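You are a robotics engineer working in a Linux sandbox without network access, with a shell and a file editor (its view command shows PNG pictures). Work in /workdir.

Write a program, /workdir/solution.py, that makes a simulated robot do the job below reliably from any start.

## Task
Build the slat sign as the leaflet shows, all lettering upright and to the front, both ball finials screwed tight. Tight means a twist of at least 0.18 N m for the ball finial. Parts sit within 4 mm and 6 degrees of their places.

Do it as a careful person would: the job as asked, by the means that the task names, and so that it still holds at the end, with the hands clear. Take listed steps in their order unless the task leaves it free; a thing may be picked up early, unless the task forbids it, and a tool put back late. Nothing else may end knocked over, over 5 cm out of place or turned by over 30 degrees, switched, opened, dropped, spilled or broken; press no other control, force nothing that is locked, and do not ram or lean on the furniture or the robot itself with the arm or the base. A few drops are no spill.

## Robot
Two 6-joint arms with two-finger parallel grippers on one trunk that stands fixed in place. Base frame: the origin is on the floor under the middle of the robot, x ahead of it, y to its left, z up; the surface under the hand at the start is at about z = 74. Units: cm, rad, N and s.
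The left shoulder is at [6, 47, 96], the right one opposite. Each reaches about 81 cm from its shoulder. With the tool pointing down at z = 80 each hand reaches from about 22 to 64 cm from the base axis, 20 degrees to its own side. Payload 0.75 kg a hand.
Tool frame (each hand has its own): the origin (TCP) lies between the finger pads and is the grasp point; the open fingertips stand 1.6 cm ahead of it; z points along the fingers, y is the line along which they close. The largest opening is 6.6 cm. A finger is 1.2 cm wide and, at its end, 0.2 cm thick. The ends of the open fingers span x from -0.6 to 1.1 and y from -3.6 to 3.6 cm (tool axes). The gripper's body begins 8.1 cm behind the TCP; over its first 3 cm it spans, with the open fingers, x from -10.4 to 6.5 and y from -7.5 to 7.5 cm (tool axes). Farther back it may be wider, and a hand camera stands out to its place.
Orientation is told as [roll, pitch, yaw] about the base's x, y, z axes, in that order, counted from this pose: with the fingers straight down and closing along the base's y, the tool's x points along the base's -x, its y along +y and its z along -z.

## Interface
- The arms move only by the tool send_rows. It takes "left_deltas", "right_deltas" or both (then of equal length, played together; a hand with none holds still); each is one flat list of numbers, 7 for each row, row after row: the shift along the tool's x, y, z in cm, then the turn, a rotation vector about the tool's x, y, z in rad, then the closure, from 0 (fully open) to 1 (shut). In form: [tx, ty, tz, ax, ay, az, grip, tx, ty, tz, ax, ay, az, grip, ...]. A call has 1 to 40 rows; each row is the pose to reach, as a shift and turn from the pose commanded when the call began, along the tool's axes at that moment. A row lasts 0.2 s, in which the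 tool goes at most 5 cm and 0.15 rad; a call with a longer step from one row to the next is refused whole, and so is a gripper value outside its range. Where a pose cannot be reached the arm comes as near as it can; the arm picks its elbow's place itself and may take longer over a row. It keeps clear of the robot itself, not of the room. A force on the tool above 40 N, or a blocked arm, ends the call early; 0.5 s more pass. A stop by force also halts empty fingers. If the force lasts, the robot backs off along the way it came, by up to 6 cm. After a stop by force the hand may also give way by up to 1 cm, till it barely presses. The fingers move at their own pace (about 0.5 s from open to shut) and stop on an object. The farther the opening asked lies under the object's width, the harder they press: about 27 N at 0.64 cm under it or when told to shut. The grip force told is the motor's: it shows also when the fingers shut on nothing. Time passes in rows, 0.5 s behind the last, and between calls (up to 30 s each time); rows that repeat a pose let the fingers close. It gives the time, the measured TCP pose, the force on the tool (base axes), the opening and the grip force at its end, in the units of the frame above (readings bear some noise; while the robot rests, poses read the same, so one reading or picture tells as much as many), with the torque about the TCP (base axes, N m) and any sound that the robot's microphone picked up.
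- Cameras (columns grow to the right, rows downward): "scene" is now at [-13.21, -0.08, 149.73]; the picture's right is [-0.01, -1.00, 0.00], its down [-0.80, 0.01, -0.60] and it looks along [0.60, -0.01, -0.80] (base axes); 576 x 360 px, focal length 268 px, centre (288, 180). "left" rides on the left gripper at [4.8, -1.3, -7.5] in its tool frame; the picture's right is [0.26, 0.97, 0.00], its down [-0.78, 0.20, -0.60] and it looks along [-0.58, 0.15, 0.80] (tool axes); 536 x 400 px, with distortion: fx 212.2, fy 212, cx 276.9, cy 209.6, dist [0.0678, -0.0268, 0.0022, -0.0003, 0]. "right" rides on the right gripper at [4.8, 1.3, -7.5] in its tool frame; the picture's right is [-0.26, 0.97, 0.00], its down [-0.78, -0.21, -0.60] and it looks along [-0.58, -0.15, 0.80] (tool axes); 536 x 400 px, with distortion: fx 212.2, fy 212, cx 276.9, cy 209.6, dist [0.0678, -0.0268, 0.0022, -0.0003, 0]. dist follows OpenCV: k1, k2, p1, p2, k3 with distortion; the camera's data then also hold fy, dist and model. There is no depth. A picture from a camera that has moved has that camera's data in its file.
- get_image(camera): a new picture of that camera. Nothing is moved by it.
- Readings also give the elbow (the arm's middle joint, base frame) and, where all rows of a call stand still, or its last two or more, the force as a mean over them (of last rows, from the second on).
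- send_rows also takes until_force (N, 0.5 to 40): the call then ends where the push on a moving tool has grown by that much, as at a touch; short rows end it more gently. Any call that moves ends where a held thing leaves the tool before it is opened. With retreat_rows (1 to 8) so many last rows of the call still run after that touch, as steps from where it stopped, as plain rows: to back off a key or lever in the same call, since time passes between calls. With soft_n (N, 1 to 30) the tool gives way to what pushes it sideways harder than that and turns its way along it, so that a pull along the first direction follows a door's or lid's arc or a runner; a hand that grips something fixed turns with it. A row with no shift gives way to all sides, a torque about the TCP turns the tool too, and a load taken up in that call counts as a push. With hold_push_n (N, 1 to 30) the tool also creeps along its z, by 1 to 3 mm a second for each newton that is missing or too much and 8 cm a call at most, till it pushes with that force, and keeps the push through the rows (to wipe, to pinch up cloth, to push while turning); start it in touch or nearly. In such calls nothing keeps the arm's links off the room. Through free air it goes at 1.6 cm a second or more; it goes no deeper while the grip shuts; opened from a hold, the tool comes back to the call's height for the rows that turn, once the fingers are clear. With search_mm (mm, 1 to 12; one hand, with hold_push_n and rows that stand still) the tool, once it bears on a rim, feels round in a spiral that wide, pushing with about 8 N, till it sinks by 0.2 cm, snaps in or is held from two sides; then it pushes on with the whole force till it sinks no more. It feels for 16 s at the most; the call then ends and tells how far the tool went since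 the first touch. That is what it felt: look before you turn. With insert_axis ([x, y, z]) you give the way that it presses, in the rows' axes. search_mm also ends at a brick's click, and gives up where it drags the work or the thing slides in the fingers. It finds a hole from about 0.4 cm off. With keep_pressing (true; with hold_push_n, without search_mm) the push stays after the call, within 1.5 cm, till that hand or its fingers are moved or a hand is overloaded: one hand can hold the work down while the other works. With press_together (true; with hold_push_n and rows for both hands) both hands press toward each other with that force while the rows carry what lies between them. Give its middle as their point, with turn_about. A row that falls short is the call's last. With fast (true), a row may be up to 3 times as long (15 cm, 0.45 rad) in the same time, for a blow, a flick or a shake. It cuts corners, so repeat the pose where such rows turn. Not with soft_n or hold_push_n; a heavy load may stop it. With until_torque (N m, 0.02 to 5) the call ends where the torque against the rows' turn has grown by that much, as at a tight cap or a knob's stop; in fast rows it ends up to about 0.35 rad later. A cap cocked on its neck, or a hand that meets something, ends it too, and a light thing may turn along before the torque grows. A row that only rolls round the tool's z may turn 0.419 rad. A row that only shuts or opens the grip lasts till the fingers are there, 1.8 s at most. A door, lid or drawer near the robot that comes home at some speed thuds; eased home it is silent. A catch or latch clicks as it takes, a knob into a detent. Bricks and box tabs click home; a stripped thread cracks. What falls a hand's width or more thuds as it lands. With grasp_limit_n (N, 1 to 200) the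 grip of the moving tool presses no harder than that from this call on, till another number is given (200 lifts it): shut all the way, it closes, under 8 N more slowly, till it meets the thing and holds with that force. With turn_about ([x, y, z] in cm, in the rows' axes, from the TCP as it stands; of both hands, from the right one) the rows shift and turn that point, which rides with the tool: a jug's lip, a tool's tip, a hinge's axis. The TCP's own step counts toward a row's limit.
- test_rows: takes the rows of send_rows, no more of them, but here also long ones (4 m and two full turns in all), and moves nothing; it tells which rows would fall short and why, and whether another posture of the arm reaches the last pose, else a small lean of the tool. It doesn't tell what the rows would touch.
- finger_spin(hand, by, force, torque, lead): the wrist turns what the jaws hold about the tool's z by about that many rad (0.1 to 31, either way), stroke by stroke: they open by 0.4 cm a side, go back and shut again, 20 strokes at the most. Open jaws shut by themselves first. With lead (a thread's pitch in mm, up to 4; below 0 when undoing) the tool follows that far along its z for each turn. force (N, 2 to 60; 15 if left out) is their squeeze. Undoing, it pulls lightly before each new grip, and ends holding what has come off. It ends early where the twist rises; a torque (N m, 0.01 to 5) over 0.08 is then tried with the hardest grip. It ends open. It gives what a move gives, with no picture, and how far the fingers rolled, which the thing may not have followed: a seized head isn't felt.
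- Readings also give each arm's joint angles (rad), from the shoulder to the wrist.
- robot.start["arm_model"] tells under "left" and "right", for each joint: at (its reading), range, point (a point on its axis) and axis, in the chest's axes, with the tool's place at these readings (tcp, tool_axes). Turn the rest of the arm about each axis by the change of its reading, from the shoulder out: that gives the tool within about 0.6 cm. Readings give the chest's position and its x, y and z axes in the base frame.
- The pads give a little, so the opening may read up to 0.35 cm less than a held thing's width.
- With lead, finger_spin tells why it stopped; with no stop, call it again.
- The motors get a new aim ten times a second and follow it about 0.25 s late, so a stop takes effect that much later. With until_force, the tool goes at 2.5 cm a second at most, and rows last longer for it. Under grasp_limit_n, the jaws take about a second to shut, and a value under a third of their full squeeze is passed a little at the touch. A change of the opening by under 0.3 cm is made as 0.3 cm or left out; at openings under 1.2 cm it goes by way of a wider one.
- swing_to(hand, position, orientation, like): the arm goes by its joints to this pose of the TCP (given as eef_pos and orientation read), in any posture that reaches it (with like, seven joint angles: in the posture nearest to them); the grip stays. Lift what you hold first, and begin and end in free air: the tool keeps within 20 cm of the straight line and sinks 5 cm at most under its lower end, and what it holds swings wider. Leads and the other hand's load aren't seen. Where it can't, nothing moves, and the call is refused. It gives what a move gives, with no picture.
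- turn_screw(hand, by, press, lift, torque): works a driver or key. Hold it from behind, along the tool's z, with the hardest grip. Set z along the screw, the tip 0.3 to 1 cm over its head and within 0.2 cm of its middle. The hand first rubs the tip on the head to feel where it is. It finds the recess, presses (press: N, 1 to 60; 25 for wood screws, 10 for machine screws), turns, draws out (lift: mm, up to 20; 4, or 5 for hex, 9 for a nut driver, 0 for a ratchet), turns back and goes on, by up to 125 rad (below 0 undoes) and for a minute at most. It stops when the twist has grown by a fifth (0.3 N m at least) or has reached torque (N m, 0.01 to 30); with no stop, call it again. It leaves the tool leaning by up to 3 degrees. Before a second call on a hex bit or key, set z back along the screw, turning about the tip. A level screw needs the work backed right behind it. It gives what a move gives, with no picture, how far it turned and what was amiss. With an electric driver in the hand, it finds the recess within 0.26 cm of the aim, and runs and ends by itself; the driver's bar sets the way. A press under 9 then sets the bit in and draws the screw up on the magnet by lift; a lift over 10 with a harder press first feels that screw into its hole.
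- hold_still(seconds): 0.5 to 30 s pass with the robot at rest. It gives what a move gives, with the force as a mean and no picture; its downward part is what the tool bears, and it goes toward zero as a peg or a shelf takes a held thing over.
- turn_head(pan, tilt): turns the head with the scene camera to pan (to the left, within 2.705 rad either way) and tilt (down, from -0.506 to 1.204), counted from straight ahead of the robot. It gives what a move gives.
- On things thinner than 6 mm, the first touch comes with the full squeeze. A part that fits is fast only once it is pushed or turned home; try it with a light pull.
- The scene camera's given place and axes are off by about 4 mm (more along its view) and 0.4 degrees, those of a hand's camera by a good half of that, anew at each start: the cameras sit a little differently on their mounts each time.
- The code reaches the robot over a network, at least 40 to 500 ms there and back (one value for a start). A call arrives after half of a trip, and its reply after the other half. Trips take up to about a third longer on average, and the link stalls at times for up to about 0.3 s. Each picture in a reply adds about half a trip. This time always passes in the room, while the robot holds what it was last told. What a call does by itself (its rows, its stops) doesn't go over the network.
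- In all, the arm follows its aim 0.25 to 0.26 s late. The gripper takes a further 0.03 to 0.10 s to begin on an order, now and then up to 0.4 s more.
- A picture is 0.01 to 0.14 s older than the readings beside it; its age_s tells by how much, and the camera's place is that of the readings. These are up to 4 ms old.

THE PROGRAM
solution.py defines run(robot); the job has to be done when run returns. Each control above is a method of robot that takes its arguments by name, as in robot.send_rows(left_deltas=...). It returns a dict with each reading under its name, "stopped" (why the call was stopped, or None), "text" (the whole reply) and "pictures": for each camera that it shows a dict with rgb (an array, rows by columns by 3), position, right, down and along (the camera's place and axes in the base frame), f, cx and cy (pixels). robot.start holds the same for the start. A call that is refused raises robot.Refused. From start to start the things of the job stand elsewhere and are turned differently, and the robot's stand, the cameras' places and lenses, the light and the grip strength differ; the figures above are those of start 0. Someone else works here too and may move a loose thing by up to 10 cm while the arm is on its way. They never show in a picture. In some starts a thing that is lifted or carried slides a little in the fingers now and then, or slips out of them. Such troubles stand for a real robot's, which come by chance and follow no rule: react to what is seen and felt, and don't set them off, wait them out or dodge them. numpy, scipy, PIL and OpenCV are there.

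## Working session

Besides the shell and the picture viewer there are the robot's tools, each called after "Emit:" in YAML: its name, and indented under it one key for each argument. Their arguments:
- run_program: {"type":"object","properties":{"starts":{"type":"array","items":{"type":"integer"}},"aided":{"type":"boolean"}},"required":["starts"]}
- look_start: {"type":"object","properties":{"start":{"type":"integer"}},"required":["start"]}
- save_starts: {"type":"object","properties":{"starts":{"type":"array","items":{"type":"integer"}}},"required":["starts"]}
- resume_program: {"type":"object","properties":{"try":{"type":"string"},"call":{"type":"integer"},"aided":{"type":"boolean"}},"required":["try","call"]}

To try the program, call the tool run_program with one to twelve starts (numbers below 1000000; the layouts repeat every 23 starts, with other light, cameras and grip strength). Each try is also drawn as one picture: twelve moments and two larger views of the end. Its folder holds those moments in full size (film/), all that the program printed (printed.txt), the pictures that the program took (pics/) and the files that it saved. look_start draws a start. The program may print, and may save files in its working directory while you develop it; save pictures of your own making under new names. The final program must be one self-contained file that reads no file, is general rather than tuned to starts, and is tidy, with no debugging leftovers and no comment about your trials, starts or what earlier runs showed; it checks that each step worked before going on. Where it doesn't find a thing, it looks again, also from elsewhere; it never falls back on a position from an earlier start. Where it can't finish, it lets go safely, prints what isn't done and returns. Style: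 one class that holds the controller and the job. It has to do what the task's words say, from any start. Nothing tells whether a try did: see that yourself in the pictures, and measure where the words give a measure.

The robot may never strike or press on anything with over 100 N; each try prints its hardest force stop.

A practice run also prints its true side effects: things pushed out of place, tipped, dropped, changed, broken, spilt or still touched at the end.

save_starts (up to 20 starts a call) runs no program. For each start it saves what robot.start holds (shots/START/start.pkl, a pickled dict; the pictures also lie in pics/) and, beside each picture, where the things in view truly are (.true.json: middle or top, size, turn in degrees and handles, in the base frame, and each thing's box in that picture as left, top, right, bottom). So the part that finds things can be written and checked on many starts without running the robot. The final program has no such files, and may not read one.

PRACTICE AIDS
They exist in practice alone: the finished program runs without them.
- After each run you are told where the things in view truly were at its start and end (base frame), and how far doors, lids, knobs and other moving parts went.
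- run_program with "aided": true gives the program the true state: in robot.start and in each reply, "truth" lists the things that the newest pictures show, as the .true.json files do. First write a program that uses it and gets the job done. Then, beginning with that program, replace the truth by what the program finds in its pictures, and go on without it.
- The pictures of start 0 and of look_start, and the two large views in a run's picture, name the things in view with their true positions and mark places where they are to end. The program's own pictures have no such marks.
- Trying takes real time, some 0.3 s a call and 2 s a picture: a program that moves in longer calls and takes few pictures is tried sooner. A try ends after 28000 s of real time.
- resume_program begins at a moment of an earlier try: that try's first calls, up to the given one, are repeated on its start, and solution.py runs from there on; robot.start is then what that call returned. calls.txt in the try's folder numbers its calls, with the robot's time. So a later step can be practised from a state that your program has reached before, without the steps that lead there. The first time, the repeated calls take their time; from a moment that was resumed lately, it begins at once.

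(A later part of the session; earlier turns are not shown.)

```bash
cd /workdir && cat src/70_job* && cat tools/harness.py tools/build.py tools/res.sh tools/dbg.sh tools/sub.py
```

```text
    # ---------------------------------------------------------------------- fitting the parts

    def vantage(self, arm, part, supports, points):
        """The posture in which an arm's camera best shows how these points of a part lie to its supports."""
        places = apply(part.world, points)
        aim, heading, lean, spin, distance = grid(
            np.arange(len(places) + 1), np.arange(0, 360, 20) * DEG, np.arange(40, 90, 15) * DEG,
            np.arange(4) * np.pi / 2, [14, 18, 23])
        sights = pose(np.r_[places, [places.mean(0)]][aim]) @ leaning(heading, lean, spin)
        eyes = sights @ shift(z=-distance)
        postures = self.posture(arm, eyes @ turn(Y, 12 * DEG) @ pose(-arm.lens[:3, 3]))
        costs = (0.1 * distance + 0.5 * np.abs(postures[:, [3, 5]]).sum(1) + 3 * self.random.random(len(aim))
                 + np.maximum(10 - gaps(eyes[:, :3, 3], [part, *supports]), 0))
        options = list(self.choose(arm, postures[:, None], costs, need=1.2, enough=2, count=30))
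        require(options, f"no camera gets a view of the {part.name}")
        nearest = [min(supports, key=lambda node: gaps(place, [node])) for place in places]
        misses = np.concatenate([np.c_[np.eye(3), np.cross(place, np.eye(3))][:2]
                                 @ (self.motion(part) - self.motion(support))
                                 for place, support in zip(places, nearest)])
        q, cov, nodes, doubts = arm.q, self.cov.copy(), [part, *supports], []
        for node in (arm.hand, arm.other.hand):
            self.loosen(node, WOBBLE)
        for arm.q in postures[options]:
            self.refresh()
            marks = marks_of(arm.view, nodes, self.blockers())
            rows = np.zeros((0, len(cov)))
            if len(marks.owner):
                motions = np.array([self.motion(node) for node in nodes]) - self.motion(arm.camera)
                rows = np.einsum("nk,nka,nam->nm", marks.normals, trace(arm.view, marks)[1],
                                 motions[marks.owner], optimize=True)
                rows *= np.sqrt(marks.trust)[:, None]
            across = misses @ self.cov @ rows.T
            doubts.append(np.trace(misses @ self.cov @ misses.T - across @ np.linalg.solve(
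                np.eye(len(rows)) + rows @ self.cov @ rows.T, across.T)))
        arm.q, self.cov = q, cov
        self.refresh()
        print('vantage', np.sqrt(np.sort(doubts)[[0, len(doubts) // 2]] / len(places)) * 10, [v[options[np.argmin(doubts)]] for v in (aim, heading / DEG, lean / DEG, spin / DEG, distance)]) #D
        return postures[options[np.argmin(doubts)]]

    def misses(self, part, joint, frame):
        """How far the points of a part that count lie from their places at a frame, in its axes."""
        return apply(inv(frame) @ part.world, joint.points) - joint.points

    def watch(self, arm, part, joint):
        """Looks at a part and its supports; tells whether they show as expected."""
        for post in self.posts:
            if among(post, joint.supports):
                self.loosen(post, [0, 0, 0, 0.002, 0.002, 0])
        seen = self.look(arm, [part, *joint.supports])
        print('#', self.robot.n(), 'seen', len(seen), self.misses(part, joint, joint.seat() @ joint.way).round(2).tolist(), self.doubt(part, joint.supports[0])[:3] * 10, self.shares) #D
        return among(part, seen) and len(seen) > 1

    def enter(self, arm, part, joint):
        """Lines a part up over its entry while the other hand's camera watches, and starts it in."""
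        def entry():
            return joint.seat() @ shift(z=joint.depth) @ joint.way

        def over():
            return entry() @ shift(z=joint.over) @ flip @ joint.tilt @ flip

        flip = turn(Z, [0, np.pi])
        goals = self.posture(arm, shift(z=1.2) @ over() @ inv(part.world) @ arm.hand.world)
        flip, goal = flip[goals[:, 2].argmax()], goals[goals[:, 2].argmax()]
        require(self.travel(arm, goal), f"there is no way to the place of the {part.name}")
        self.loosen(arm.grasp, SLIP)
        self.loosen(self.foot, [0.15, 0.15, 0, 0, 0, 0.01])
        self.watch(arm, part, joint)
        self.grip(arm.other, OPEN)
        for attempt in range(10):
            if attempt % 2 == 0:
                self.travel(arm.other, self.vantage(arm.other, part, joint.supports, joint.points))
            self.watch(arm.other, part, joint)
            for _ in range(4):
                self.settle(arm, part, over(), joint.points, 0.7 * joint.play, 0.015)
                self.watch(arm.other, part, joint)
                if length(self.misses(part, joint, over())[:, :2]).max() < joint.play:
                    break
            for point in joint.path:
                middle = apply(part.world, joint.points).mean(0)
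                goal = apply(entry() @ flip @ pose(point) @ joint.tilt @ flip, joint.points).mean(0)
                self.slide(arm, goal - middle, middle, 0.25, free=False)
                print('   path', goal - apply(part.world, joint.points).mean(0), self.reply[arm.name + '_ft_force']) #D
            self.loosen(arm.grasp, SLIP)
            seen = self.watch(arm.other, part, joint)
            depths = -self.misses(part, joint, entry())[:, 2]
            print('in', attempt, depths) #D
            if seen and depths.min() > min(0.4, 0.4 * joint.depth):
                return True
            self.slide(arm, (joint.over + 0.3 + max(depths.max(), 0) - joint.path[-1][2] * 0.3) * Z, free=False)
        return False

    def mount(self, parts, joint):
        """Takes one of these parts and sets it in its place."""
        drops = joint.ways[:, 2, 3]
        for _ in range(5):
            arm, part, hold, k = self.plan(parts, joint.seat() @ joint.ways, 3 * drops,
                                           joint.depth + joint.over + 2 - drops)
            print('plan', part.name, arm.name, hold, twist(part.holds.held[hold, 2] @ pose(TIP)), joint.ways[k, 2, 3], self.cost) #D
            if self.take(arm, part, hold):
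                joint.way = pose(axes=joint.ways[k, :3, :3])
                require(self.enter(arm, part, joint), f"the {part.name} does not go in")
                self.finish(arm, part, hold, joint, drops[k])
                return part
        raise RuntimeError(f"the {parts[0].name} could not be taken")

    def finish(self, arm, part, hold, joint, drop):
        goal = joint.seat() @ joint.way @ shift(z=drop)
        if joint.over > STUD:
            self.park(arm.other)
            self.steer(arm, shift(z=0.4) @ goal @ inv(part.world) @ arm.hand.world)
        middle = apply(part.world, joint.points).mean(0)
        step = apply(goal, joint.points).mean(0) - middle
        self.slide(arm, step * Z, middle, 0.3, free=False)
        print('down', self.reply[arm.name + '_ft_force'], self.misses(part, joint, goal).round(2).tolist()) #D
        if joint.push:
            self.press(arm, -joint.push * Z, middle)
            print('push', self.reply[arm.name + '_ft_force'], self.misses(part, joint, goal).round(2).tolist()) #D
            self.press(arm, -2 * Z, middle)
        self.put(part, inv(joint.parent.world) @ joint.seat() @ joint.way, joint.sigma, joint.parent)
        self.let_go(arm, part, hold)
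        self.travel(arm, self.vantage(arm, part, joint.supports, joint.points))
        self.watch(arm, part, joint)
        print('after', twist(inv(joint.seat() @ joint.way) @ part.world) * np.repeat([1, 1 / DEG], 3)) #D

    def steady(self, arm, post):
        """Grips a post of the sign from outside; returns the hold."""
        holds = post.holds
        for _ in range(3):
            best = self.choose(arm, self.posture(arm, post.world @ holds.held), holds.costs,
                               width=holds.opening)
            require(best, "no hand can hold the sign")
            hold, = best
            self.grip(arm, holds.opening)
            if (self.hover(arm, post.world @ holds.held[hold, 2], 5)
                    and self.look(arm, [post, self.foot]) and self.close_on(arm, post, hold)):
                return hold
        raise RuntimeError("the sign could not be held")

    def regrip(self, arm, finial):
        """Rolls the open fingers back, and shuts them round the axis of a finial on its stud."""
        def miss():
            return apply(finial.world, BALL) - arm.hand.world[:3, 3]

        self.grip(arm, 5.2)
        if length(miss()[:2]) > 0.6 and miss()[2] > -2:
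            self.slide(arm, 3 * Z)
        self.roll(arm, arm.side * arm.q[5] - STROKE / 2)
        self.loosen(self.foot, [0.05, 0.05, 0, 0, 0, 0.004])
        self.loosen(finial.parent, [0, 0, 0, 0.003, 0.003, 0])
        self.loosen(finial, [0.02, 0.02, 0.1, 0.003, 0.003, 0])
        if not among(finial, self.look(arm, [finial, finial.parent, self.rail])):
            return False
        for _ in range(4):
            if length(miss() * (1, 1, 0.5)) > 0.12:
                self.slide(arm, miss())
        self.grip(arm, 0)
        print('#', self.robot.n(), 'regrip', miss(), arm.width, finial.rest[2, 3] - POST_HEIGHT - RAIL_HEIGHT, self.shares) #D
        return arm.width > 2.2

    def stroke(self, arm, torques):
        """Rolls the wrist on till its range ends, the twist is ample or the grip slips.

        It returns the greatest twist. Most of the torques read so far are the wrist's own friction.
        """
        twists, peak, left = [0.0], 0.0, STROKE
        while left > 0.2 and peak < AMPLE_TWIST:
            if twists[-1] < 0.06:
                step, start = 0.3, arm.hand.world[:3, 3]
            else:
                step = 0.07
            done, left = self.roll(arm, step), left - step
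            torques.append(-arm.hand.world[:3, 2] @ self.reply[arm.name + "_torque"])
            twists.append(torques[-1] - np.median(torques))
            peak = max(peak, np.mean(twists[-2:]))
            if not done or twists[-1] < peak - 0.12 or length(arm.hand.world[:3, 3] - start) > 0.25:
                break
        print('   stroke', peak, np.median(torques), arm.q[5], np.array(twists[1:]) if peak > 0.07 else '', arm.hand.world[:3, 3] - start) #D
        return peak

    def screw(self, finial):
        """Turns a finial tight stroke by stroke, while the other hand keeps the sign from turning along."""
        far, = (post for post in self.posts if post is not finial.parent)
        arm = min(self.arms, key=lambda arm: length((arm.base.world - finial.world)[:3, 3]))
        self.park(arm.other)
        goal = self.posture(arm, finial.world @ pose(BALL + 4 * Z, DOWN))
        require(self.travel(arm, np.r_[goal[:5], arm.side * STROKE / 2]), "no hand reaches the finial from above")
        hold = self.steady(arm.other, far)
        torques, peaks = [], [0.0]
        while len(peaks) < 20 and max(peaks) < AMPLE_TWIST and (np.array(peaks) > 0.15).sum() < 3:
            peaks.append(self.stroke(arm, torques) if self.regrip(arm, finial) else 0.0)
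        self.grip(arm, 5.2)
        self.slide(arm, 4 * Z, pace=1)
        self.let_go(arm.other, far, hold)
        require(max(peaks) > TIGHT + 0.01, "a finial is not tight")

    def gate(self, height):
        """The frame midway between the two posts, at this height over the foot."""
        left, right = sorted((apply(post.world, height * Z) for post in self.posts),
                             key=lambda point: point @ self.foot.world[:3, 0])
        return upright(*(left + right) / 2, np.arctan2(*(right - left)[1::-1]))

    def steps(self):
        """The leaflet's steps, each as the parts that will do and the joint that takes one of them."""
        def joint(parent, seat, depth, points, play, sigma, **extra):
            return SimpleNamespace(**{
                "parent": parent, "seat": seat, "depth": depth, "points": np.array(points, float),
                "play": play, "sigma": sigma, "supports": [parent], "ways": np.eye(4)[None], "push": 0,
                "over": 0.4, "tilt": np.eye(4), "path": [-Z], **extra})

        foot, rail, flips = self.foot, self.rail, turn(Z, [0, np.pi])
        for x, yaw in ((-POST_X, 0), (POST_X, np.pi)):
            yield self.posts, joint(
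                foot, lambda: foot.world @ upright(x, 0, FOOT_HEIGHT, yaw), TENON, [-TENON * Z], 0.06,
                [0.03, 0.03, 0.05, 0.01, 0.01, 0.02], push=12)
        level, drops = 0.0, shift(z=np.arange(0.2, 10, 0.7))
        for slat in self.slats:
            for parts, height, ways in ((self.spacers, SPACER_HEIGHT, np.concatenate(drops[:, None] @ flips)),
                                        ([slat], SLAT_HEIGHT, drops)):
                yield parts, joint(
                    foot, lambda: self.gate(POST_HEIGHT) @ shift(z=level - POST_HEIGHT), POST_HEIGHT - level,
                    [-8.4 * X, 8.4 * X], 0.12, [0.1, 0.1, 0.2, 0.015, 0.015, 0.004], supports=self.posts,
                    ways=ways, over=STUD + 0.4, tilt=shift(8.4) @ turn(Y, 4 * DEG) @ shift(-8.4),
                    path=[(0, 0, 0.8), (-0.33, 0, -0.4), (0.25, 0, -0.7), (0.2, 0, -2.1)])
                level += height
        yield [rail], joint(foot, lambda: self.gate(POST_HEIGHT), STUD, [-POST_X * X, POST_X * X], 0.08,
                            [0.1, 0.1, 0.1, 0.01, 0.005, 0.008], supports=self.posts, ways=flips, push=8)
        for post in self.posts:
            yield self.finials, joint(
                post, lambda: post.world @ shift(z=POST_HEIGHT + STUD - 0.3), 0.3, [0 * Z], 0.06,
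                [0.05, 0.05, 0.2, 0.01, 0.01, 0], supports=[post, rail], over=0.3, path=[-0.55 * Z],
                ways=turn(Z, np.arange(8) * np.pi / 4))
        for star, x in zip(self.stars, (-STAR_PITCH, 0, STAR_PITCH)):
            yield [star], joint(
                rail, lambda: self.front(rail) @ shift(x, 0, RAIL_HEIGHT), 1.1, [-1.1 * Z], 0.05,
                [0.03, 0.03, 0.1, 0.02, 0.02, 0.04], over=0.25, path=[-0.85 * Z], push=10)

    def front(self, part):
        """The frame of a part that is the same both ways round, turned to face as the foot does."""
        return part.world @ turn(Z, np.pi * (part.world[:3, 0] @ self.foot.world[:3, 0] < 0))

    def assemble(self):
        for k, (parts, joint) in enumerate(self.steps()):
            if k < len(self.built): continue #D
            part = self.mount([part for part in parts if not among(part, self.built)], joint)
            if among(part, self.finials):
                save(self, f'on{len(self.built)}') #D
                self.screw(part)
            self.built.append(part)
            save(self, f'{len(self.built)}') #D

    def work(self):
        self.survey()
        save(self, 'survey') #D
        self.clear_way()
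        save(self, 'clear') #D
        self.haul_foot()
        save(self, 'haul') #D
        print('foot', xyt(self.foot.world)) #D
        self.assemble()
        for arm in self.arms:
            self.park(arm)


def run(robot):
    SignBuilder(robot).work()
import pickle, time, traceback, os, glob
np.set_printoptions(precision=2, suppress=True, linewidth=200)
import builtins
def print(*a):
    with open('dbg.txt','a') as f: builtins.print(*[round(float(x),3) if isinstance(x,(float,np.floating)) else x for x in a],file=f)
class Recorder:
    def __init__(s, robot):
        s.robot=robot; s.start=robot.start; s.Refused=robot.Refused; s.log=[('start',{},robot.start)]; s.truth={}; s.base=0
    def __getattr__(s, name):
        f=getattr(s.robot,name)
        def call(**kw):
            try: r=f(**kw)
            except s.Refused as e:
                s.log.append((name,kw,'REFUSED '+str(e))); print('#',s.n(),name,'REFUSED',e); raise
            c=dict(r)
            if r.get('pictures'): c['pictures']={k:{**p,'rgb':cv2.imencode('.png',np.asarray(p['rgb']))[1]} for k,p in r['pictures'].items()}
            s.log.append((name,kw,c))
            if r.get('truth'): s.truth=r['truth']
            if r.get('stopped'): print('#',s.n(),name,'STOPPED',r['stopped'])
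            extra=[l for l in r.get('text','').split('\n') if l and 'allow a turn' not in l and not l.startswith(('clock','left_','right_','chest','head pan','taken','stops so far','stopped in'))]
            if extra: print('#',s.n(),name,' | '.join(extra)[:400])
            return r
        return call
    def n(s): return s.base+len(s.log)-1
def state(b):
    d={k:v for k,v in b.__dict__.items() if k not in('robot','view','reply') and not callable(v)}
    for a in b.arms: a.view.rgb=a.view.image=a.view.oriented=a.view.tints=None
    return d
def save(b,tag):
    pickle.dump((b.robot.n(),state(b)),open(f'cp_{tag}.pkl','wb')); print('== checkpoint',tag,'call',b.robot.n(),'cpu',round(time.process_time()))
def load(robot,run,tag):
    n,d=pickle.load(open(f'/workdir/runs/{run}/cp_{tag}.pkl','rb'))
    b=SignBuilder(SimpleNamespace(start=pickle.load(open('/workdir/shots/0/start.pkl','rb'))))
    views=[a.view for a in b.arms]; fresh=b.nodes; b.__dict__.update(d); b.robot=robot; robot.base=n
    for a,v in zip(b.arms,views):
        if a.view is None: a.view=v; v.camera=a.camera
    for old,new in zip(b.nodes,fresh):
        if old.name=="other kits": old.shape=surroundings_shape(b.slat_rack.world[1,3]+11); continue
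        old.shape=new.shape; old.probes=new.probes
        for k,v in new.__dict__.items():
            if k=='holds' or not hasattr(old,k): setattr(old,k,v)
    return b
def trace_views(b):
    """Saves an overlay of each hand picture after the fit."""
    inner=b.observe
    def observe(view,nodes,search=True):
        out=inner(view,nodes,search); s=2
        im=cv2.resize(view.rgb[:,:,::-1].astype(np.uint8),None,fx=s,fy=s,interpolation=cv2.INTER_CUBIC)
        nodes=[n for n in nodes if len(n.shape.edges)]
        m=marks_of(view,nodes,b.blockers()) if nodes else None
        if m is not None and len(m.owner):
            for p,o in zip(trace(view,m)[0],m.owner): cv2.circle(im,tuple((((p+.5)*s-.5)*16).astype(int)),6,(255,255,0) if among(nodes[o],out) else (255,0,255),-1,cv2.LINE_AA,4)
        cv2.imwrite(f'v{b.robot.n():04d}.jpg',im,[cv2.IMWRITE_JPEG_QUALITY,88])
        return out
    b.observe=observe
def run(robot):
    r=robot if getattr(robot,'replay',False) is True else Recorder(robot); t0=time.process_time()
    try: main(r)
    except Exception: print(traceback.format_exc()[-1200:]); builtins.print(traceback.format_exc()[-200:])
    finally:
        print('calls',r.n(),'cpu',round(time.process_time()-t0))
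        if r is not robot: pickle.dump(r.log,open('log.pkl','wb'))
def tru(robot,name,k=0):
    t=[t for t in robot.truth if t['name']==name] if robot.truth else []
    return (t[k]['centre'],t[k].get('yaw')) if len(t)>k else None
def xyt(T): return np.r_[T[:3,3],yaw_of(T)/DEG]
def upto(b,n):
    inner=b.steps
    b.steps=lambda: itertools.islice(inner(),n)
    b.assemble()
import sys,glob,re
src=''.join(open(f).read() for f in sorted(glob.glob('/workdir/src/*.py')))
if len(sys.argv)>1: src+='\n\n'+open('/workdir/tools/harness.py').read()+'\n\n'+open(sys.argv[1]).read()
else: src=''.join(l for l in src.splitlines(True) if not l.rstrip().endswith('#D'))
open('/workdir/solution.py','w').write(src)
compile(src,'solution','exec'); print(len(src.splitlines()),'lines')
#!/bin/bash
# res.sh RUN TAG "python statements"  -> builds solution.py that resumes from that checkpoint
cd /workdir; d=$(basename $(ls -d runs/$1* | head -1))
printf "def main(robot):\n    b=load(robot,'$d','$2'); trace_views(b)\n    $3\n" > tmp/xr.py
python tools/build.py tmp/xr.py >/dev/null; echo $d $(grep "checkpoint $2 " runs/$d/dbg.txt runs/$d/printed.txt -h)
#!/bin/bash
cd /workdir; d=$(ls -d runs/${1}* | tail -1); echo $d; sed 's/np.float64//g; s/np.int64//g; s/  */ /g; s/\[ /[/g; s/ \]/]/g; s/-0\. /0 /g' $d/dbg.txt | cut -c1-${W:-220}
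def sub(f,a,b):
    f='/workdir/src/'+f; s=open(f).read(); assert s.count(a)==1,(f,a,s.count(a)); open(f,'w').write(s.replace(a,b))
```

```bash
cd /workdir && cat tmp/full.py && python tools/build.py tmp/full.py && df -h . | tail -1 && du -sh runs
```

```text
def main(robot):
    b=SignBuilder(robot); trace_views(b)
    try: b.work()
    except RuntimeError:
        save(b,'fail')
        for c in ('scene','left','right'): robot.get_image(camera=c)
        raise
    builtins.print('ALL DONE')
1925 lines
/dev/vda        252G  2.9G   79G   4% /
1.5G	runs
```

Emit:
run_program:
  starts: [1,2,5,6,7,8,9,11,12,13,14,15]

```text
start 1: the program ran to its end; ended at 952 s after 382 calls; force stops 0; side effects: slat green is still touched; picture: runs/040_start1/film.png
truly, at the start (base frame, cm): sign foot middle [61.6, -6.3, 75.8], turned 67.0 degrees; grooved post middle [65.9, 20.2, 86.5], turned -71.0 degrees; grooved post middle [68.4, 12.6, 86.5], turned 109.0 degrees; spacer strip middle [43.0, -34.2, 75.6], turned -104.0 degrees; green slat middle [47.8, 17.4, 75.9], turned -80.0 degrees; spacer strip middle [46.8, -35.1, 75.6], turned -104.0 degrees; blue slat middle [36.0, 15.4, 75.9], turned -80.0 degrees; spacer strip middle [50.6, -36.1, 75.6], turned -104.0 degrees; white slat middle [51.8, 18.1, 75.9], turned -80.0 degrees; spacer strip middle [54.4, -37.0, 75.6], turned -104.0 degrees; yellow slat middle [39.9, 16.1, 75.9], turned -80.0 degrees; spacer strip middle [58.2, -38.0, 75.6], turned -104.0 degrees; red slat middle [43.9, 16.7, 75.9], turned -80.0 degrees; cross rail middle [24.6, -18.7, 74.7], turned 102.0 degrees; red star middle [65.3, -31.0, 77.3], turned -90.0 degrees; white star middle [65.4, -38.0, 77.3], turned -90.0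 degrees
truly, at the end (base frame, cm): sign foot middle [28.4, -1.6, 75.8], turned -87.0 degrees; grooved post middle [28.1, 7.3, 86.9], turned -88.0 degrees; grooved post middle [28.8, -10.5, 86.9], turned 93.0 degrees; spacer strip middle [43.0, -34.2, 75.6], turned -104.0 degrees; green slat middle [28.4, -1.9, 101.2], turned -88.0 degrees; spacer strip middle [46.8, -35.1, 75.6], turned -104.0 degrees; blue slat middle [35.9, 15.4, 75.9], turned -80.0 degrees; spacer strip middle [50.6, -36.1, 75.6], turned -104.0 degrees; white slat middle [51.7, 18.1, 75.9], turned -80.0 degrees; spacer strip middle [54.4, -37.0, 75.6], turned -104.0 degrees; yellow slat middle [39.9, 16.1, 75.9], turned -80.0 degrees; spacer strip middle [28.4, -1.7, 78.0], turned -88.0 degrees; red slat middle [43.8, 16.7, 75.9], turned -80.0 degrees; cross rail middle [29.9, -31.8, 74.7], turned -89.0 degrees; red star middle [65.3, -31.0, 77.3], turned -90.0 degrees; white star middle [65.4, -38.0, 77.3], turned -90.0 degrees
in")
    ~~~~~~~^^^^^^^^^^^^^^^^^^^^^^^^^^^^^^^^^^^^^^^^^^^^^^^^^^^^^^^^^^^^^^^^^
  File "solution.py", line 68, in require
    raise RuntimeError(trouble)
RuntimeError: the green slat does not go in

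start 2: the program ran to its end; ended at 631 s after 270 calls; force stops 0; side effects: slat post0 is still touched; picture: runs/040_start2/film.png
truly, at the start (base frame, cm): sign foot middle [58.1, -3.7, 75.8], turned -160.0 degrees; grooved post middle [65.8, 17.5, 86.5], turned -70.0 degrees; grooved post middle [68.5, 10.0, 86.5], turned 110.0 degrees; spacer strip middle [35.4, -27.2, 75.6], turned -86.0 degrees; green slat middle [52.4, 16.7, 75.9], turned -99.0 degrees; spacer strip middle [39.3, -27.0, 75.6], turned -86.0 degrees; blue slat middle [40.5, 18.6, 75.9], turned -99.0 degrees; spacer strip middle [43.2, -26.7, 75.6], turned -86.0 degrees; white slat middle [56.3, 16.1, 75.9], turned -99.0 degrees; spacer strip middle [47.1, -26.5, 75.6], turned -86.0 degrees; yellow slat middle [44.5, 18.0, 75.9], turned -99.0 degrees; spacer strip middle [51.0, -26.2, 75.6], turned -86.0 degrees; red slat middle [48.4, 17.4, 75.9], turned -99.0 degrees; cross rail middle [29.0, -7.5, 74.7], turned -96.0 degrees; red star middle [65.1, -30.0, 77.3], turned -105.0 degrees; white star middle [63.2, -36.7, 77.3], turned -105.0 degrees
truly, at the end (base frame, cm): sign foot middle [31.2, -0.2, 75.8], turned -94.0 degrees; grooved post middle [31.9, 7.9, 90.2], turned -93.0 degrees; grooved post middle [68.4, 10.1, 86.5], turned 110.0 degrees; spacer strip middle [35.4, -27.2, 75.6], turned -86.0 degrees; green slat middle [52.4, 16.7, 75.9], turned -99.0 degrees; spacer strip middle [39.3, -27.0, 75.6], turned -86.0 degrees; blue slat middle [40.5, 18.6, 75.9], turned -99.0 degrees; spacer strip middle [43.2, -26.7, 75.6], turned -86.0 degrees; white slat middle [56.3, 16.1, 75.9], turned -99.0 degrees; spacer strip middle [47.1, -26.5, 75.6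], turned -86.0 degrees; yellow slat middle [44.5, 18.0, 75.9], turned -99.0 degrees; spacer strip middle [51.0, -26.2, 75.6], turned -86.0 degrees; red slat middle [48.4, 17.4, 75.9], turned -99.0 degrees; cross rail middle [35.9, -43.6, 74.7], turned 180.0 degrees; red star middle [65.1, -30.0, 77.3], turned -105.0 degrees; white star middle [63.2, -36.7, 77.3], turned -105.0 degrees
ot go in")
    ~~~~~~~^^^^^^^^^^^^^^^^^^^^^^^^^^^^^^^^^^^^^^^^^^^^^^^^^^^^^^^^^^^^^^^^^
  File "solution.py", line 68, in require
    raise RuntimeError(trouble)
RuntimeError: the post does not go in

start 5: the program ran to its end; ended at 965 s after 424 calls; force stops 0; side effects: none; picture: runs/040_start5/film.png
truly, at the start (base frame, cm): sign foot middle [57.4, 3.1, 75.8], turned -116.0 degrees; grooved post middle [76.0, 30.0, 86.5], turned -111.0 degrees; grooved post middle [73.2, 22.5, 86.5], turned 69.0 degrees; spacer strip middle [42.2, -17.1, 75.6], turned -118.0 degrees; green slat middle [48.2, 26.7, 75.9], turned -80.0 degrees; spacer strip middle [45.7, -18.9, 75.6], turned -118.0 degrees; blue slat middle [36.4, 24.6, 75.9], turned -80.0 degrees; spacer strip middle [49.1, -20.7, 75.6], turned -118.0 degrees; white slat middle [52.2, 27.4, 75.9], turned -80.0 degrees; spacer strip middle [52.6, -22.5, 75.6], turned -118.0 degrees; yellow slat middle [40.3, 25.3, 75.9], turned -80.0 degrees; spacer strip middle [56.0, -24.3, 75.6], turned -118.0 degrees; red slat middle [44.3, 26.0, 75.9], turned -80.0 degrees; cross rail middle [30.7, -4.0, 74.7], turned 89.0 degrees; red star middle [64.1, -21.7, 77.3], turned -89.0 degrees; white star middle [64.2, -28.7, 77.3], turned -89.0 degrees
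truly, at the end (base frame, cm): sign foot middle [33.3, -0.3, 75.8], turned -93.0 degrees; grooved post middle [33.9, 8.6, 86.9], turned -94.0 degrees; grooved post middle [32.9, -9.2, 86.9], turned 87.0 degrees; spacer strip middle [42.2, -17.1, 75.6], turned -118.0 degrees; green slat middle [33.4, -0.3, 79.8], turned -93.0 degrees; spacer strip middle [45.7, -18.9, 75.6], turned -118.0 degrees; blue slat middle [33.4, -0.3, 83.5], turned -93.0 degrees; spacer strip middle [33.3, -0.4, 85.4], turned -93.0 degrees; white slat middle [52.0, 27.4, 75.9], turned -80.0 degrees; spacer strip middle [33.4, -0.3, 81.7], turned -93.0 degrees; yellow slat middle [40.2, 25.3, 75.9], turned -80.0 degrees; spacer strip middle [33.3, -0.3, 78.0], turned -93.0 degrees; red slat middle [44.2, 26.0, 75.9], turned -80.0 degrees; cross rail middle [31.5, -36.0, 74.7], turned 120.0 degrees; red star middle [64.1, -21.7, 77.3], turned -89.0 degrees; white star middle [64.2, -28.7, 77.3], turned -89.0 degrees
rts if not among(part, self.built)], joint)
  File "solution.py", line 1682, in mount
    raise RuntimeError(f"the {parts[0].name} could not be taken")
RuntimeError: the white slat could not be taken

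start 6: the program ran to its end; ended at 2918 s after 1314 calls; force stops 0; side effects: none; picture: runs/040_start6/film.png
truly, at the start (base frame, cm): sign foot middle [63.4, -12.2, 75.8], turned 85.0 degrees; grooved post middle [66.0, 15.9, 86.5], turned -74.0 degrees; grooved post middle [68.1, 8.2, 86.5], turned 106.0 degrees; spacer strip middle [40.7, -38.9, 75.6], turned -97.0 degrees; green slat middle [48.1, 12.2, 75.9], turned -91.0 degrees; spacer strip middle [44.6, -39.3, 75.6], turned -97.0 degrees; blue slat middle [36.1, 12.3, 75.9], turned -91.0 degrees; spacer strip middle [48.5, -39.8, 75.6], turned -97.0 degrees; white slat middle [52.1, 12.1, 75.9], turned -91.0 degrees; spacer strip middle [52.4, -40.2, 75.6], turned -97.0 degrees; yellow slat middle [40.1, 12.3, 75.9], turned -91.0 degrees; spacer strip middle [56.2, -40.7, 75.6], turned -97.0 degrees; red slat middle [44.1, 12.2, 75.9], turned -91.0 degrees; cross rail middle [43.7, -22.5, 74.7], turned -14.0 degrees; red star middle [64.1, -38.8, 77.3], turned -91.0 degrees; white star middle [64.0, -45.8, 77.3], turned -91.0 degrees
truly, at the end (base frame, cm): sign foot middle [27.2, -0.8, 75.8], turned -84.0 degrees; grooved post middle [26.4, 8.0, 86.9], turned -85.0 degrees; grooved post middle [28.2, -9.6, 86.9], turned 96.0 degrees; spacer strip middle [27.2, -0.8, 92.7], turned -84.0 degrees; green slat middle [27.3, -0.8, 79.8], turned -84.0 degrees; spacer strip middle [27.3, -0.8, 89.0], turned -84.0 degrees; blue slat middle [27.3, -0.8, 83.5], turned -84.0 degrees; spacer strip middle [27.3, -0.9, 85.4], turned 96.0 degrees; white slat middle [27.3, -0.8, 87.2], turned -84.0 degrees; spacer strip middle [27.3, -0.8, 81.7], turned 96.0 degrees; yellow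 slat middle [27.2, -0.8, 90.9], turned -84.0 degrees; spacer strip middle [27.3, -0.9, 78.0], turned 96.0 degrees; red slat middle [27.2, -0.8, 94.6], turned -84.0 degrees; cross rail middle [27.3, -0.8, 97.1], turned -84.0 degrees; red star middle [26.8, 4.0, 99.2], turned -85.0 degrees; white star middle [27.3, -0.8, 99.2], turned -85.0 degrees
ALL DONE

start 7: the program ran to its end; ended at 1049 s after 643 calls; force stops 0; side effects: none; picture: runs/040_start7/film.png
truly, at the start (base frame, cm): sign foot middle [56.8, -12.2, 75.8], turned -38.0 degrees; grooved post middle [66.4, 18.6, 86.5], turned -58.0 degrees; grooved post middle [70.7, 11.9, 86.5], turned 122.0 degrees; spacer strip middle [40.4, -38.0, 75.6], turned -79.0 degrees; green slat middle [53.3, 9.0, 75.9], turned -93.0 degrees; spacer strip middle [44.2, -37.3, 75.6], turned -79.0 degrees; blue slat middle [41.3, 9.8, 75.9], turned -93.0 degrees; spacer strip middle [48.0, -36.5, 75.6], turned -79.0 degrees; white slat middle [57.3, 8.8, 75.9], turned -93.0 degrees; spacer strip middle [51.9, -35.8, 75.6], turned -79.0 degrees; yellow slat middle [45.3, 9.5, 75.9], turned -93.0 degrees; spacer strip middle [55.7, -35.1, 75.6], turned -79.0 degrees; red slat middle [49.3, 9.3, 75.9], turned -93.0 degrees; cross rail middle [28.2, -12.8, 74.7], turned -54.0 degrees; red star middle [63.3, -35.9, 77.3], turned -91.0 degrees; white star middle [63.1, -42.8, 77.3], turned -91.0 degrees
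truly, at the end (base frame, cm): sign foot middle [37.6, -5.0, 75.8], turned -38.0 degrees; grooved post middle [66.4, 18.6, 86.5], turned -58.0 degrees; grooved post middle [70.7, 11.9, 86.5], turned 122.0 degrees; spacer strip middle [40.4, -38.0, 75.6], turned -79.0 degrees; green slat middle [53.3, 9.0, 75.9], turned -93.0 degrees; spacer strip middle [44.2, -37.3, 75.6], turned -79.0 degrees; blue slat middle [41.3, 9.8, 75.9], turned -93.0 degrees; spacer strip middle [48.0, -36.5, 75.6], turned -79.0 degrees; white slat middle [57.3, 8.8, 75.9], turned -93.0 degrees; spacer strip middle [51.9, -35.8, 75.6], turned -79.0 degrees; yellow slat middle [45.3, 9.5, 75.9], turned -93.0 degrees; spacer strip middle [55.7, -35.1, 75.6], turned -79.0 degrees; red slat middle [49.3, 9.3, 75.9], turned -93.0 degrees; cross rail middle [29.7, -32.1, 74.7], turned 90.0 degrees; ball finial middle [27.9, 24.2, 75.6], turned 158.0 degrees; ball finial middle [46.3, -21.9, 75.6], turned 133.0 degrees
 work
    self.haul_foot()
    ~~~~~~~~~~~~~~^^
  File "solution.py", line 1577, in haul_foot
    raise RuntimeError("the foot did not get to the site")
RuntimeError: the foot did not get to the site

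start 8: the program ran to its end; ended at 764 s after 378 calls; force stops 0; side effects: slat strip4 is still touched; picture: runs/040_start8/film.png
truly, at the start (base frame, cm): sign foot middle [59.5, -10.4, 75.8], turned -104.0 degrees; grooved post middle [66.6, 16.0, 86.5], turned -87.0 degrees; grooved post middle [67.0, 8.0, 86.5], turned 93.0 degrees; spacer strip middle [36.4, -34.0, 75.6], turned -95.0 degrees; green slat middle [52.5, 12.4, 75.9], turned -90.0 degrees; spacer strip middle [40.3, -34.4, 75.6], turned -95.0 degrees; blue slat middle [40.5, 12.5, 75.9], turned -90.0 degrees; spacer strip middle [44.2, -34.7, 75.6], turned -95.0 degrees; white slat middle [56.5, 12.4, 75.9], turned -90.0 degrees; spacer strip middle [48.0, -35.1, 75.6], turned -95.0 degrees; yellow slat middle [44.5, 12.4, 75.9], turned -90.0 degrees; spacer strip middle [51.9, -35.4, 75.6], turned -95.0 degrees; red slat middle [48.5, 12.4, 75.9], turned -90.0 degrees; cross rail middle [23.4, 9.7, 74.7], turned -89.0 degrees; red star middle [60.5, -40.4, 77.3], turned -108.0 degrees; white star middle [58.4, -47.0, 77.3], turned -108.0 degrees
truly, at the end (base frame, cm): sign foot middle [30.7, -0.8, 75.8], turned -96.0 degrees; grooved post middle [31.6, 8.1, 86.9], turned -95.0 degrees; grooved post middle [36.8, -1.7, 75.2], turned -99.0 degrees; spacer strip middle [36.4, -34.0, 75.6], turned -95.0 degrees; green slat middle [52.5, 12.4, 75.9], turned -90.0 degrees; spacer strip middle [40.3, -34.4, 75.6], turned -95.0 degrees; blue slat middle [40.5, 12.5, 75.9], turned -90.0 degrees; spacer strip middle [44.2, -34.7, 75.6], turned -95.0 degrees; white slat middle [56.5, 12.4, 75.9], turned -90.0 degrees; spacer strip middle [48.0, -35.1, 75.6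], turned -95.0 degrees; yellow slat middle [44.5, 12.4, 75.9], turned -90.0 degrees; spacer strip middle [30.7, -0.9, 101.2], turned -96.0 degrees; red slat middle [48.5, 12.4, 75.9], turned -90.0 degrees; cross rail middle [29.8, 32.7, 74.7], turned 90.0 degrees; red star middle [60.5, -40.4, 77.3], turned -108.0 degrees; white star middle [58.4, -47.0, 77.3], turned -108.0 degrees
 go in")
    ~~~~~~~^^^^^^^^^^^^^^^^^^^^^^^^^^^^^^^^^^^^^^^^^^^^^^^^^^^^^^^^^^^^^^^^^
  File "solution.py", line 68, in require
    raise RuntimeError(trouble)
RuntimeError: the spacer does not go in

start 9: the program ran to its end; ended at 1050 s after 457 calls; force stops 0; side effects: none; picture: runs/040_start9/film.png
truly, at the start (base frame, cm): sign foot middle [58.4, -6.9, 75.8], turned -83.0 degrees; grooved post middle [75.7, 20.9, 86.5], turned -114.0 degrees; grooved post middle [72.4, 13.6, 86.5], turned 66.0 degrees; spacer strip middle [35.6, -32.1, 75.6], turned -85.0 degrees; green slat middle [57.8, 16.1, 75.9], turned -104.0 degrees; spacer strip middle [39.5, -31.8, 75.6], turned -85.0 degrees; blue slat middle [46.2, 19.0, 75.9], turned -104.0 degrees; spacer strip middle [43.4, -31.5, 75.6], turned -85.0 degrees; white slat middle [61.7, 15.1, 75.9], turned -104.0 degrees; spacer strip middle [47.3, -31.2, 75.6], turned -85.0 degrees; yellow slat middle [50.1, 18.0, 75.9], turned -104.0 degrees; spacer strip middle [51.2, -30.8, 75.6], turned -85.0 degrees; red slat middle [54.0, 17.1, 75.9], turned -104.0 degrees; cross rail middle [47.5, -5.3, 74.7], turned -88.0 degrees; red star middle [60.5, -33.4, 77.3], turned -103.0 degrees; white star middle [59.0, -40.2, 77.3], turned -103.0 degrees
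truly, at the end (base frame, cm): sign foot middle [32.2, -0.5, 75.8], turned -92.0 degrees; grooved post middle [32.6, 8.4, 86.9], turned -92.0 degrees; grooved post middle [32.0, -9.4, 86.9], turned 88.0 degrees; spacer strip middle [35.6, -32.1, 75.6], turned -85.0 degrees; green slat middle [32.3, -0.5, 79.8], turned -92.0 degrees; spacer strip middle [39.5, -31.8, 75.6], turned -85.0 degrees; blue slat middle [32.3, -0.4, 83.5], turned -92.0 degrees; spacer strip middle [32.3, -0.5, 85.4], turned -92.0 degrees; white slat middle [61.3, 15.2, 75.9], turned -104.0 degrees; spacer strip middle [32.3, -0.6, 81.7], turned 88.0 degrees; yellow slat middle [49.7, 18.2, 75.9], turned -104.0 degrees; spacer strip middle [32.2, -0.4, 78.0], turned 88.0 degrees; red slat middle [53.6, 17.2, 75.9], turned -104.0 degrees; cross rail middle [27.7, -41.7, 74.7], turned 90.0 degrees; white star middle [59.0, -40.2, 77.3], turned -103.0 degrees; ball finial middle [31.4, 25.9, 75.6], turned 160.0 degrees
~~~^^^^^^^^^^^^^^^^^^^^^^^^^^^^^^^^^^^^^^^^^^^^^^^^^^^^^^^^^^^^^^^
  File "solution.py", line 68, in require
    raise RuntimeError(trouble)
RuntimeError: no hand can take the white slat to its place

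start 11: the program ran to its end; ended at 251 s after 100 calls; force stops 0; side effects: none; picture: runs/040_start11/film.png
truly, at the start (base frame, cm): sign foot middle [59.4, -12.1, 75.8], turned -85.0 degrees; grooved post middle [65.8, 18.7, 86.5], turned -67.0 degrees; grooved post middle [68.9, 11.3, 86.5], turned 113.0 degrees; spacer strip middle [40.8, -36.0, 75.6], turned -86.0 degrees; green slat middle [50.5, 12.3, 75.9], turned -77.0 degrees; spacer strip middle [44.7, -35.8, 75.6], turned -86.0 degrees; blue slat middle [38.8, 9.7, 75.9], turned -77.0 degrees; spacer strip middle [48.5, -35.5, 75.6], turned -86.0 degrees; white slat middle [54.4, 13.1, 75.9], turned -77.0 degrees; spacer strip middle [52.4, -35.3, 75.6], turned -86.0 degrees; yellow slat middle [42.7, 10.5, 75.9], turned -77.0 degrees; spacer strip middle [56.3, -35.0, 75.6], turned -86.0 degrees; red slat middle [46.6, 11.4, 75.9], turned -77.0 degrees; cross rail middle [26.6, 8.1, 74.7], turned 108.0 degrees; red star middle [63.6, -36.3, 77.3], turned -84.0 degrees; white star middle [64.4, -43.2, 77.3], turned -84.0 degrees
truly, at the end (base frame, cm): sign foot middle [59.5, -12.1, 75.8], turned -86.0 degrees; grooved post middle [65.8, 18.7, 86.5], turned -67.0 degrees; grooved post middle [68.9, 11.3, 86.5], turned 113.0 degrees; spacer strip middle [40.8, -36.0, 75.6], turned -86.0 degrees; green slat middle [50.5, 12.3, 75.9], turned -77.0 degrees; spacer strip middle [44.7, -35.8, 75.6], turned -86.0 degrees; blue slat middle [38.8, 9.7, 75.9], turned -77.0 degrees; spacer strip middle [48.5, -35.5, 75.6], turned -86.0 degrees; white slat middle [54.4, 13.1, 75.9], turned -77.0 degrees; spacer strip middle [52.4, -35.3, 75.6], turned -86.0 degrees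; yellow slat middle [42.7, 10.5, 75.9], turned -77.0 degrees; spacer strip middle [56.3, -35.0, 75.6], turned -86.0 degrees; cross rail middle [30.1, 37.9, 74.7], turned 90.0 degrees; red star middle [63.6, -36.3, 77.3], turned -84.0 degrees; white star middle [64.4, -43.2, 77.3], turned -84.0 degrees; blue star middle [62.8, -29.4, 77.3], turned -84.0 degrees
~~~~~~^^^^^^^^^^^^^^^^^^^^^^^^^^^^^^^^^^^^^^^^^^^^^^^^^^^^^^^^^^^^^^^^^^^^^^^^^^^^^^^^^^^^^^
  File "solution.py", line 68, in require
    raise RuntimeError(trouble)
RuntimeError: a part slipped out

start 12: the program ran to its end; ended at 1106 s after 471 calls; force stops 0; side effects: none; picture: runs/040_start12/film.png
truly, at the start (base frame, cm): sign foot middle [59.4, 4.2, 75.8], turned -81.0 degrees; grooved post middle [72.0, 29.0, 86.5], turned -124.0 degrees; grooved post middle [67.6, 22.4, 86.5], turned 56.0 degrees; spacer strip middle [35.7, -19.3, 75.6], turned -103.0 degrees; green slat middle [51.8, 27.4, 75.9], turned -83.0 degrees; spacer strip middle [39.5, -20.2, 75.6], turned -103.0 degrees; blue slat middle [39.9, 25.9, 75.9], turned -83.0 degrees; spacer strip middle [43.3, -21.0, 75.6], turned -103.0 degrees; white slat middle [55.7, 27.9, 75.9], turned -83.0 degrees; spacer strip middle [47.2, -21.9, 75.6], turned -103.0 degrees; yellow slat middle [43.8, 26.4, 75.9], turned -83.0 degrees; spacer strip middle [51.0, -22.7, 75.6], turned -103.0 degrees; red slat middle [47.8, 26.9, 75.9], turned -83.0 degrees; cross rail middle [47.8, 1.6, 74.7], turned -92.0 degrees; red star middle [58.7, -27.1, 77.3], turned -102.0 degrees; white star middle [57.2, -33.9, 77.3], turned -102.0 degrees
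truly, at the end (base frame, cm): sign foot middle [30.4, -0.4, 75.8], turned -93.0 degrees; grooved post middle [31.0, 8.5, 86.9], turned -94.0 degrees; grooved post middle [29.9, -9.3, 86.9], turned 86.0 degrees; spacer strip middle [35.7, -19.3, 75.6], turned -103.0 degrees; green slat middle [30.5, -0.4, 79.8], turned -93.0 degrees; spacer strip middle [39.5, -20.2, 75.6], turned -103.0 degrees; blue slat middle [30.4, -0.3, 83.5], turned -93.0 degrees; spacer strip middle [30.5, -0.4, 85.4], turned 87.0 degrees; white slat middle [55.7, 27.9, 75.9], turned -83.0 degrees; spacer strip middle [30.5, -0.4, 81.7], turned 86.0 degrees; yellow slat middle [43.8, 26.4, 75.9], turned -83.0 degrees; spacer strip middle [30.4, -0.4, 78.0], turned -93.0 degrees; red slat middle [47.7, 26.9, 75.9], turned -83.0 degrees; cross rail middle [36.2, -37.8, 74.7], turned 0.0 degrees; red star middle [58.7, -27.1, 77.3], turned -102.0 degrees; white star middle [57.2, -33.9, 77.3], turned -102.0 degrees
rts if not among(part, self.built)], joint)
  File "solution.py", line 1682, in mount
    raise RuntimeError(f"the {parts[0].name} could not be taken")
RuntimeError: the white slat could not be taken

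start 13: the program ran to its end; ended at 2823 s after 1231 calls; force stops 0; side effects: none; picture: runs/040_start13/film.png
truly, at the start (base frame, cm): sign foot middle [26.1, 3.8, 75.8], turned -104.0 degrees; grooved post middle [70.2, 18.6, 86.5], turned -113.0 degrees; grooved post middle [67.0, 11.3, 86.5], turned 67.0 degrees; spacer strip middle [42.5, -28.6, 75.6], turned -108.0 degrees; green slat middle [51.0, 12.8, 75.9], turned -86.0 degrees; spacer strip middle [46.2, -29.8, 75.6], turned -108.0 degrees; blue slat middle [39.0, 12.0, 75.9], turned -86.0 degrees; spacer strip middle [49.9, -31.0, 75.6], turned -108.0 degrees; white slat middle [55.0, 13.1, 75.9], turned -86.0 degrees; spacer strip middle [53.7, -32.2, 75.6], turned -108.0 degrees; yellow slat middle [43.0, 12.2, 75.9], turned -86.0 degrees; spacer strip middle [57.4, -33.4, 75.6], turned -108.0 degrees; red slat middle [47.0, 12.5, 75.9], turned -86.0 degrees; cross rail middle [55.5, -10.2, 74.7], turned 89.0 degrees; red star middle [64.0, -28.9, 77.3], turned -89.0 degrees; white star middle [64.1, -35.9, 77.3], turned -89.0 degrees
truly, at the end (base frame, cm): sign foot middle [28.9, 0.4, 75.8], turned -93.0 degrees; grooved post middle [29.4, 9.3, 86.9], turned -94.0 degrees; grooved post middle [28.6, -8.5, 86.9], turned 86.0 degrees; spacer strip middle [29.0, 0.5, 92.7], turned -92.0 degrees; green slat middle [29.0, 0.4, 79.8], turned -93.0 degrees; spacer strip middle [28.9, 0.4, 89.0], turned -93.0 degrees; blue slat middle [29.0, 0.4, 83.5], turned -93.0 degrees; spacer strip middle [29.0, 0.3, 85.3], turned -92.0 degrees; white slat middle [28.9, 0.4, 87.2], turned -93.0 degrees; spacer strip middle [28.9, 0.4, 81.7], turned -93.0 degrees; yellow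 slat middle [29.0, 0.5, 90.9], turned -92.0 degrees; spacer strip middle [29.0, 0.3, 78.0], turned -92.0 degrees; red slat middle [28.9, 0.5, 94.6], turned -93.0 degrees; cross rail middle [29.0, 0.3, 97.1], turned 88.0 degrees; red star middle [29.1, 5.1, 99.2], turned -92.0 degrees; white star middle [29.0, 0.3, 99.2], turned -93.0 degrees
ALL DONE

start 14: the program ran to its end; ended at 206 s after 82 calls; force stops 0; side effects: slat finial0 is still touched; picture: runs/040_start14/film.png
truly, at the start (base frame, cm): sign foot middle [54.0, 2.1, 75.8], turned -100.0 degrees; grooved post middle [66.4, 26.4, 86.5], turned -54.0 degrees; grooved post middle [71.1, 20.0, 86.5], turned 126.0 degrees; spacer strip middle [41.7, -21.6, 75.6], turned -89.0 degrees; green slat middle [53.1, 27.5, 75.9], turned -86.0 degrees; spacer strip middle [45.6, -21.5, 75.6], turned -89.0 degrees; blue slat middle [41.1, 26.7, 75.9], turned -86.0 degrees; spacer strip middle [49.5, -21.4, 75.6], turned -89.0 degrees; white slat middle [57.1, 27.8, 75.9], turned -86.0 degrees; spacer strip middle [53.4, -21.3, 75.6], turned -89.0 degrees; yellow slat middle [45.1, 27.0, 75.9], turned -86.0 degrees; spacer strip middle [57.3, -21.2, 75.6], turned -89.0 degrees; red slat middle [49.1, 27.3, 75.9], turned -86.0 degrees; cross rail middle [26.4, 0.3, 74.7], turned -84.0 degrees; red star middle [63.5, -24.9, 77.3], turned -91.0 degrees; white star middle [63.4, -31.8, 77.3], turned -91.0 degrees
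truly, at the end (base frame, cm): sign foot middle [54.0, 2.1, 75.8], turned -100.0 degrees; grooved post middle [66.4, 26.4, 86.5], turned -54.0 degrees; grooved post middle [71.1, 20.0, 86.5], turned 126.0 degrees; spacer strip middle [41.7, -21.6, 75.6], turned -89.0 degrees; green slat middle [53.1, 27.5, 75.9], turned -86.0 degrees; spacer strip middle [45.6, -21.5, 75.6], turned -89.0 degrees; blue slat middle [41.1, 26.7, 75.9], turned -86.0 degrees; spacer strip middle [49.5, -21.4, 75.6], turned -89.0 degrees; white slat middle [57.1, 27.8, 75.9], turned -86.0 degrees; spacer strip middle [53.4, -21.3, 75.6], turned -89.0 degrees; yellow slat middle [45.1, 27.0, 75.9], turned -86.0 degrees; spacer strip middle [57.3, -21.2, 75.6], turned -89.0 degrees; red slat middle [49.1, 27.3, 75.9], turned -86.0 degrees; cross rail middle [27.1, 34.6, 74.7], turned -91.0 degrees; red star middle [63.5, -24.9, 77.3], turned -91.0 degrees; white star middle [63.4, -31.8, 77.3], turned -91.0 degrees
^^^^^^^^^^^^^^^^^^^^^^^^^^^^^^^^^^^^^^^^^^^^^^^^^^^^^^^^^^^^^^^^^^^^^^^^
  File "solution.py", line 68, in require
    raise RuntimeError(trouble)
RuntimeError: there is no way to set the finial down

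start 15: the program ran to its end; ended at 2577 s after 1260 calls; force stops 0; side effects: none; picture: runs/040_start15/film.png
truly, at the start (base frame, cm): sign foot middle [55.9, -6.5, 75.8], turned -102.0 degrees; grooved post middle [68.7, 19.5, 86.5], turned -108.0 degrees; grooved post middle [66.2, 11.9, 86.5], turned 72.0 degrees; spacer strip middle [35.8, -30.5, 75.6], turned -108.0 degrees; green slat middle [48.1, 18.4, 75.9], turned -94.0 degrees; spacer strip middle [39.5, -31.7, 75.6], turned -108.0 degrees; blue slat middle [36.1, 19.2, 75.9], turned -94.0 degrees; spacer strip middle [43.2, -32.8, 75.6], turned -108.0 degrees; white slat middle [52.1, 18.1, 75.9], turned -94.0 degrees; spacer strip middle [46.9, -34.0, 75.6], turned -108.0 degrees; yellow slat middle [40.1, 18.9, 75.9], turned -94.0 degrees; spacer strip middle [50.6, -35.2, 75.6], turned -108.0 degrees; red slat middle [44.1, 18.6, 75.9], turned -94.0 degrees; cross rail middle [33.7, 5.6, 74.7], turned -7.0 degrees; red star middle [63.8, -31.7, 77.3], turned -90.0 degrees; white star middle [63.8, -38.7, 77.3], turned -90.0 degrees
truly, at the end (base frame, cm): sign foot middle [29.2, -0.4, 75.8], turned -88.0 degrees; grooved post middle [28.9, 8.5, 86.9], turned -88.0 degrees; grooved post middle [29.7, -9.3, 86.9], turned 91.0 degrees; spacer strip middle [29.3, -0.4, 92.7], turned -87.0 degrees; green slat middle [29.3, -0.5, 79.8], turned -87.0 degrees; spacer strip middle [29.3, -0.5, 89.0], turned 93.0 degrees; blue slat middle [29.3, -0.5, 83.5], turned -87.0 degrees; spacer strip middle [29.3, -0.5, 85.3], turned 93.0 degrees; white slat middle [29.3, -0.4, 87.2], turned -87.0 degrees; spacer strip middle [29.3, -0.5, 81.7], turned 93.0 degrees; yellow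 slat middle [29.3, -0.5, 90.9], turned -87.0 degrees; spacer strip middle [29.3, -0.4, 78.0], turned -87.0 degrees; red slat middle [29.3, -0.5, 94.6], turned -87.0 degrees; cross rail middle [29.4, -0.3, 97.1], turned -87.0 degrees; red star middle [29.1, 4.4, 99.2], turned -87.0 degrees; white star middle [29.4, -0.4, 99.2], turned -87.0 degrees
ALL DONE
```

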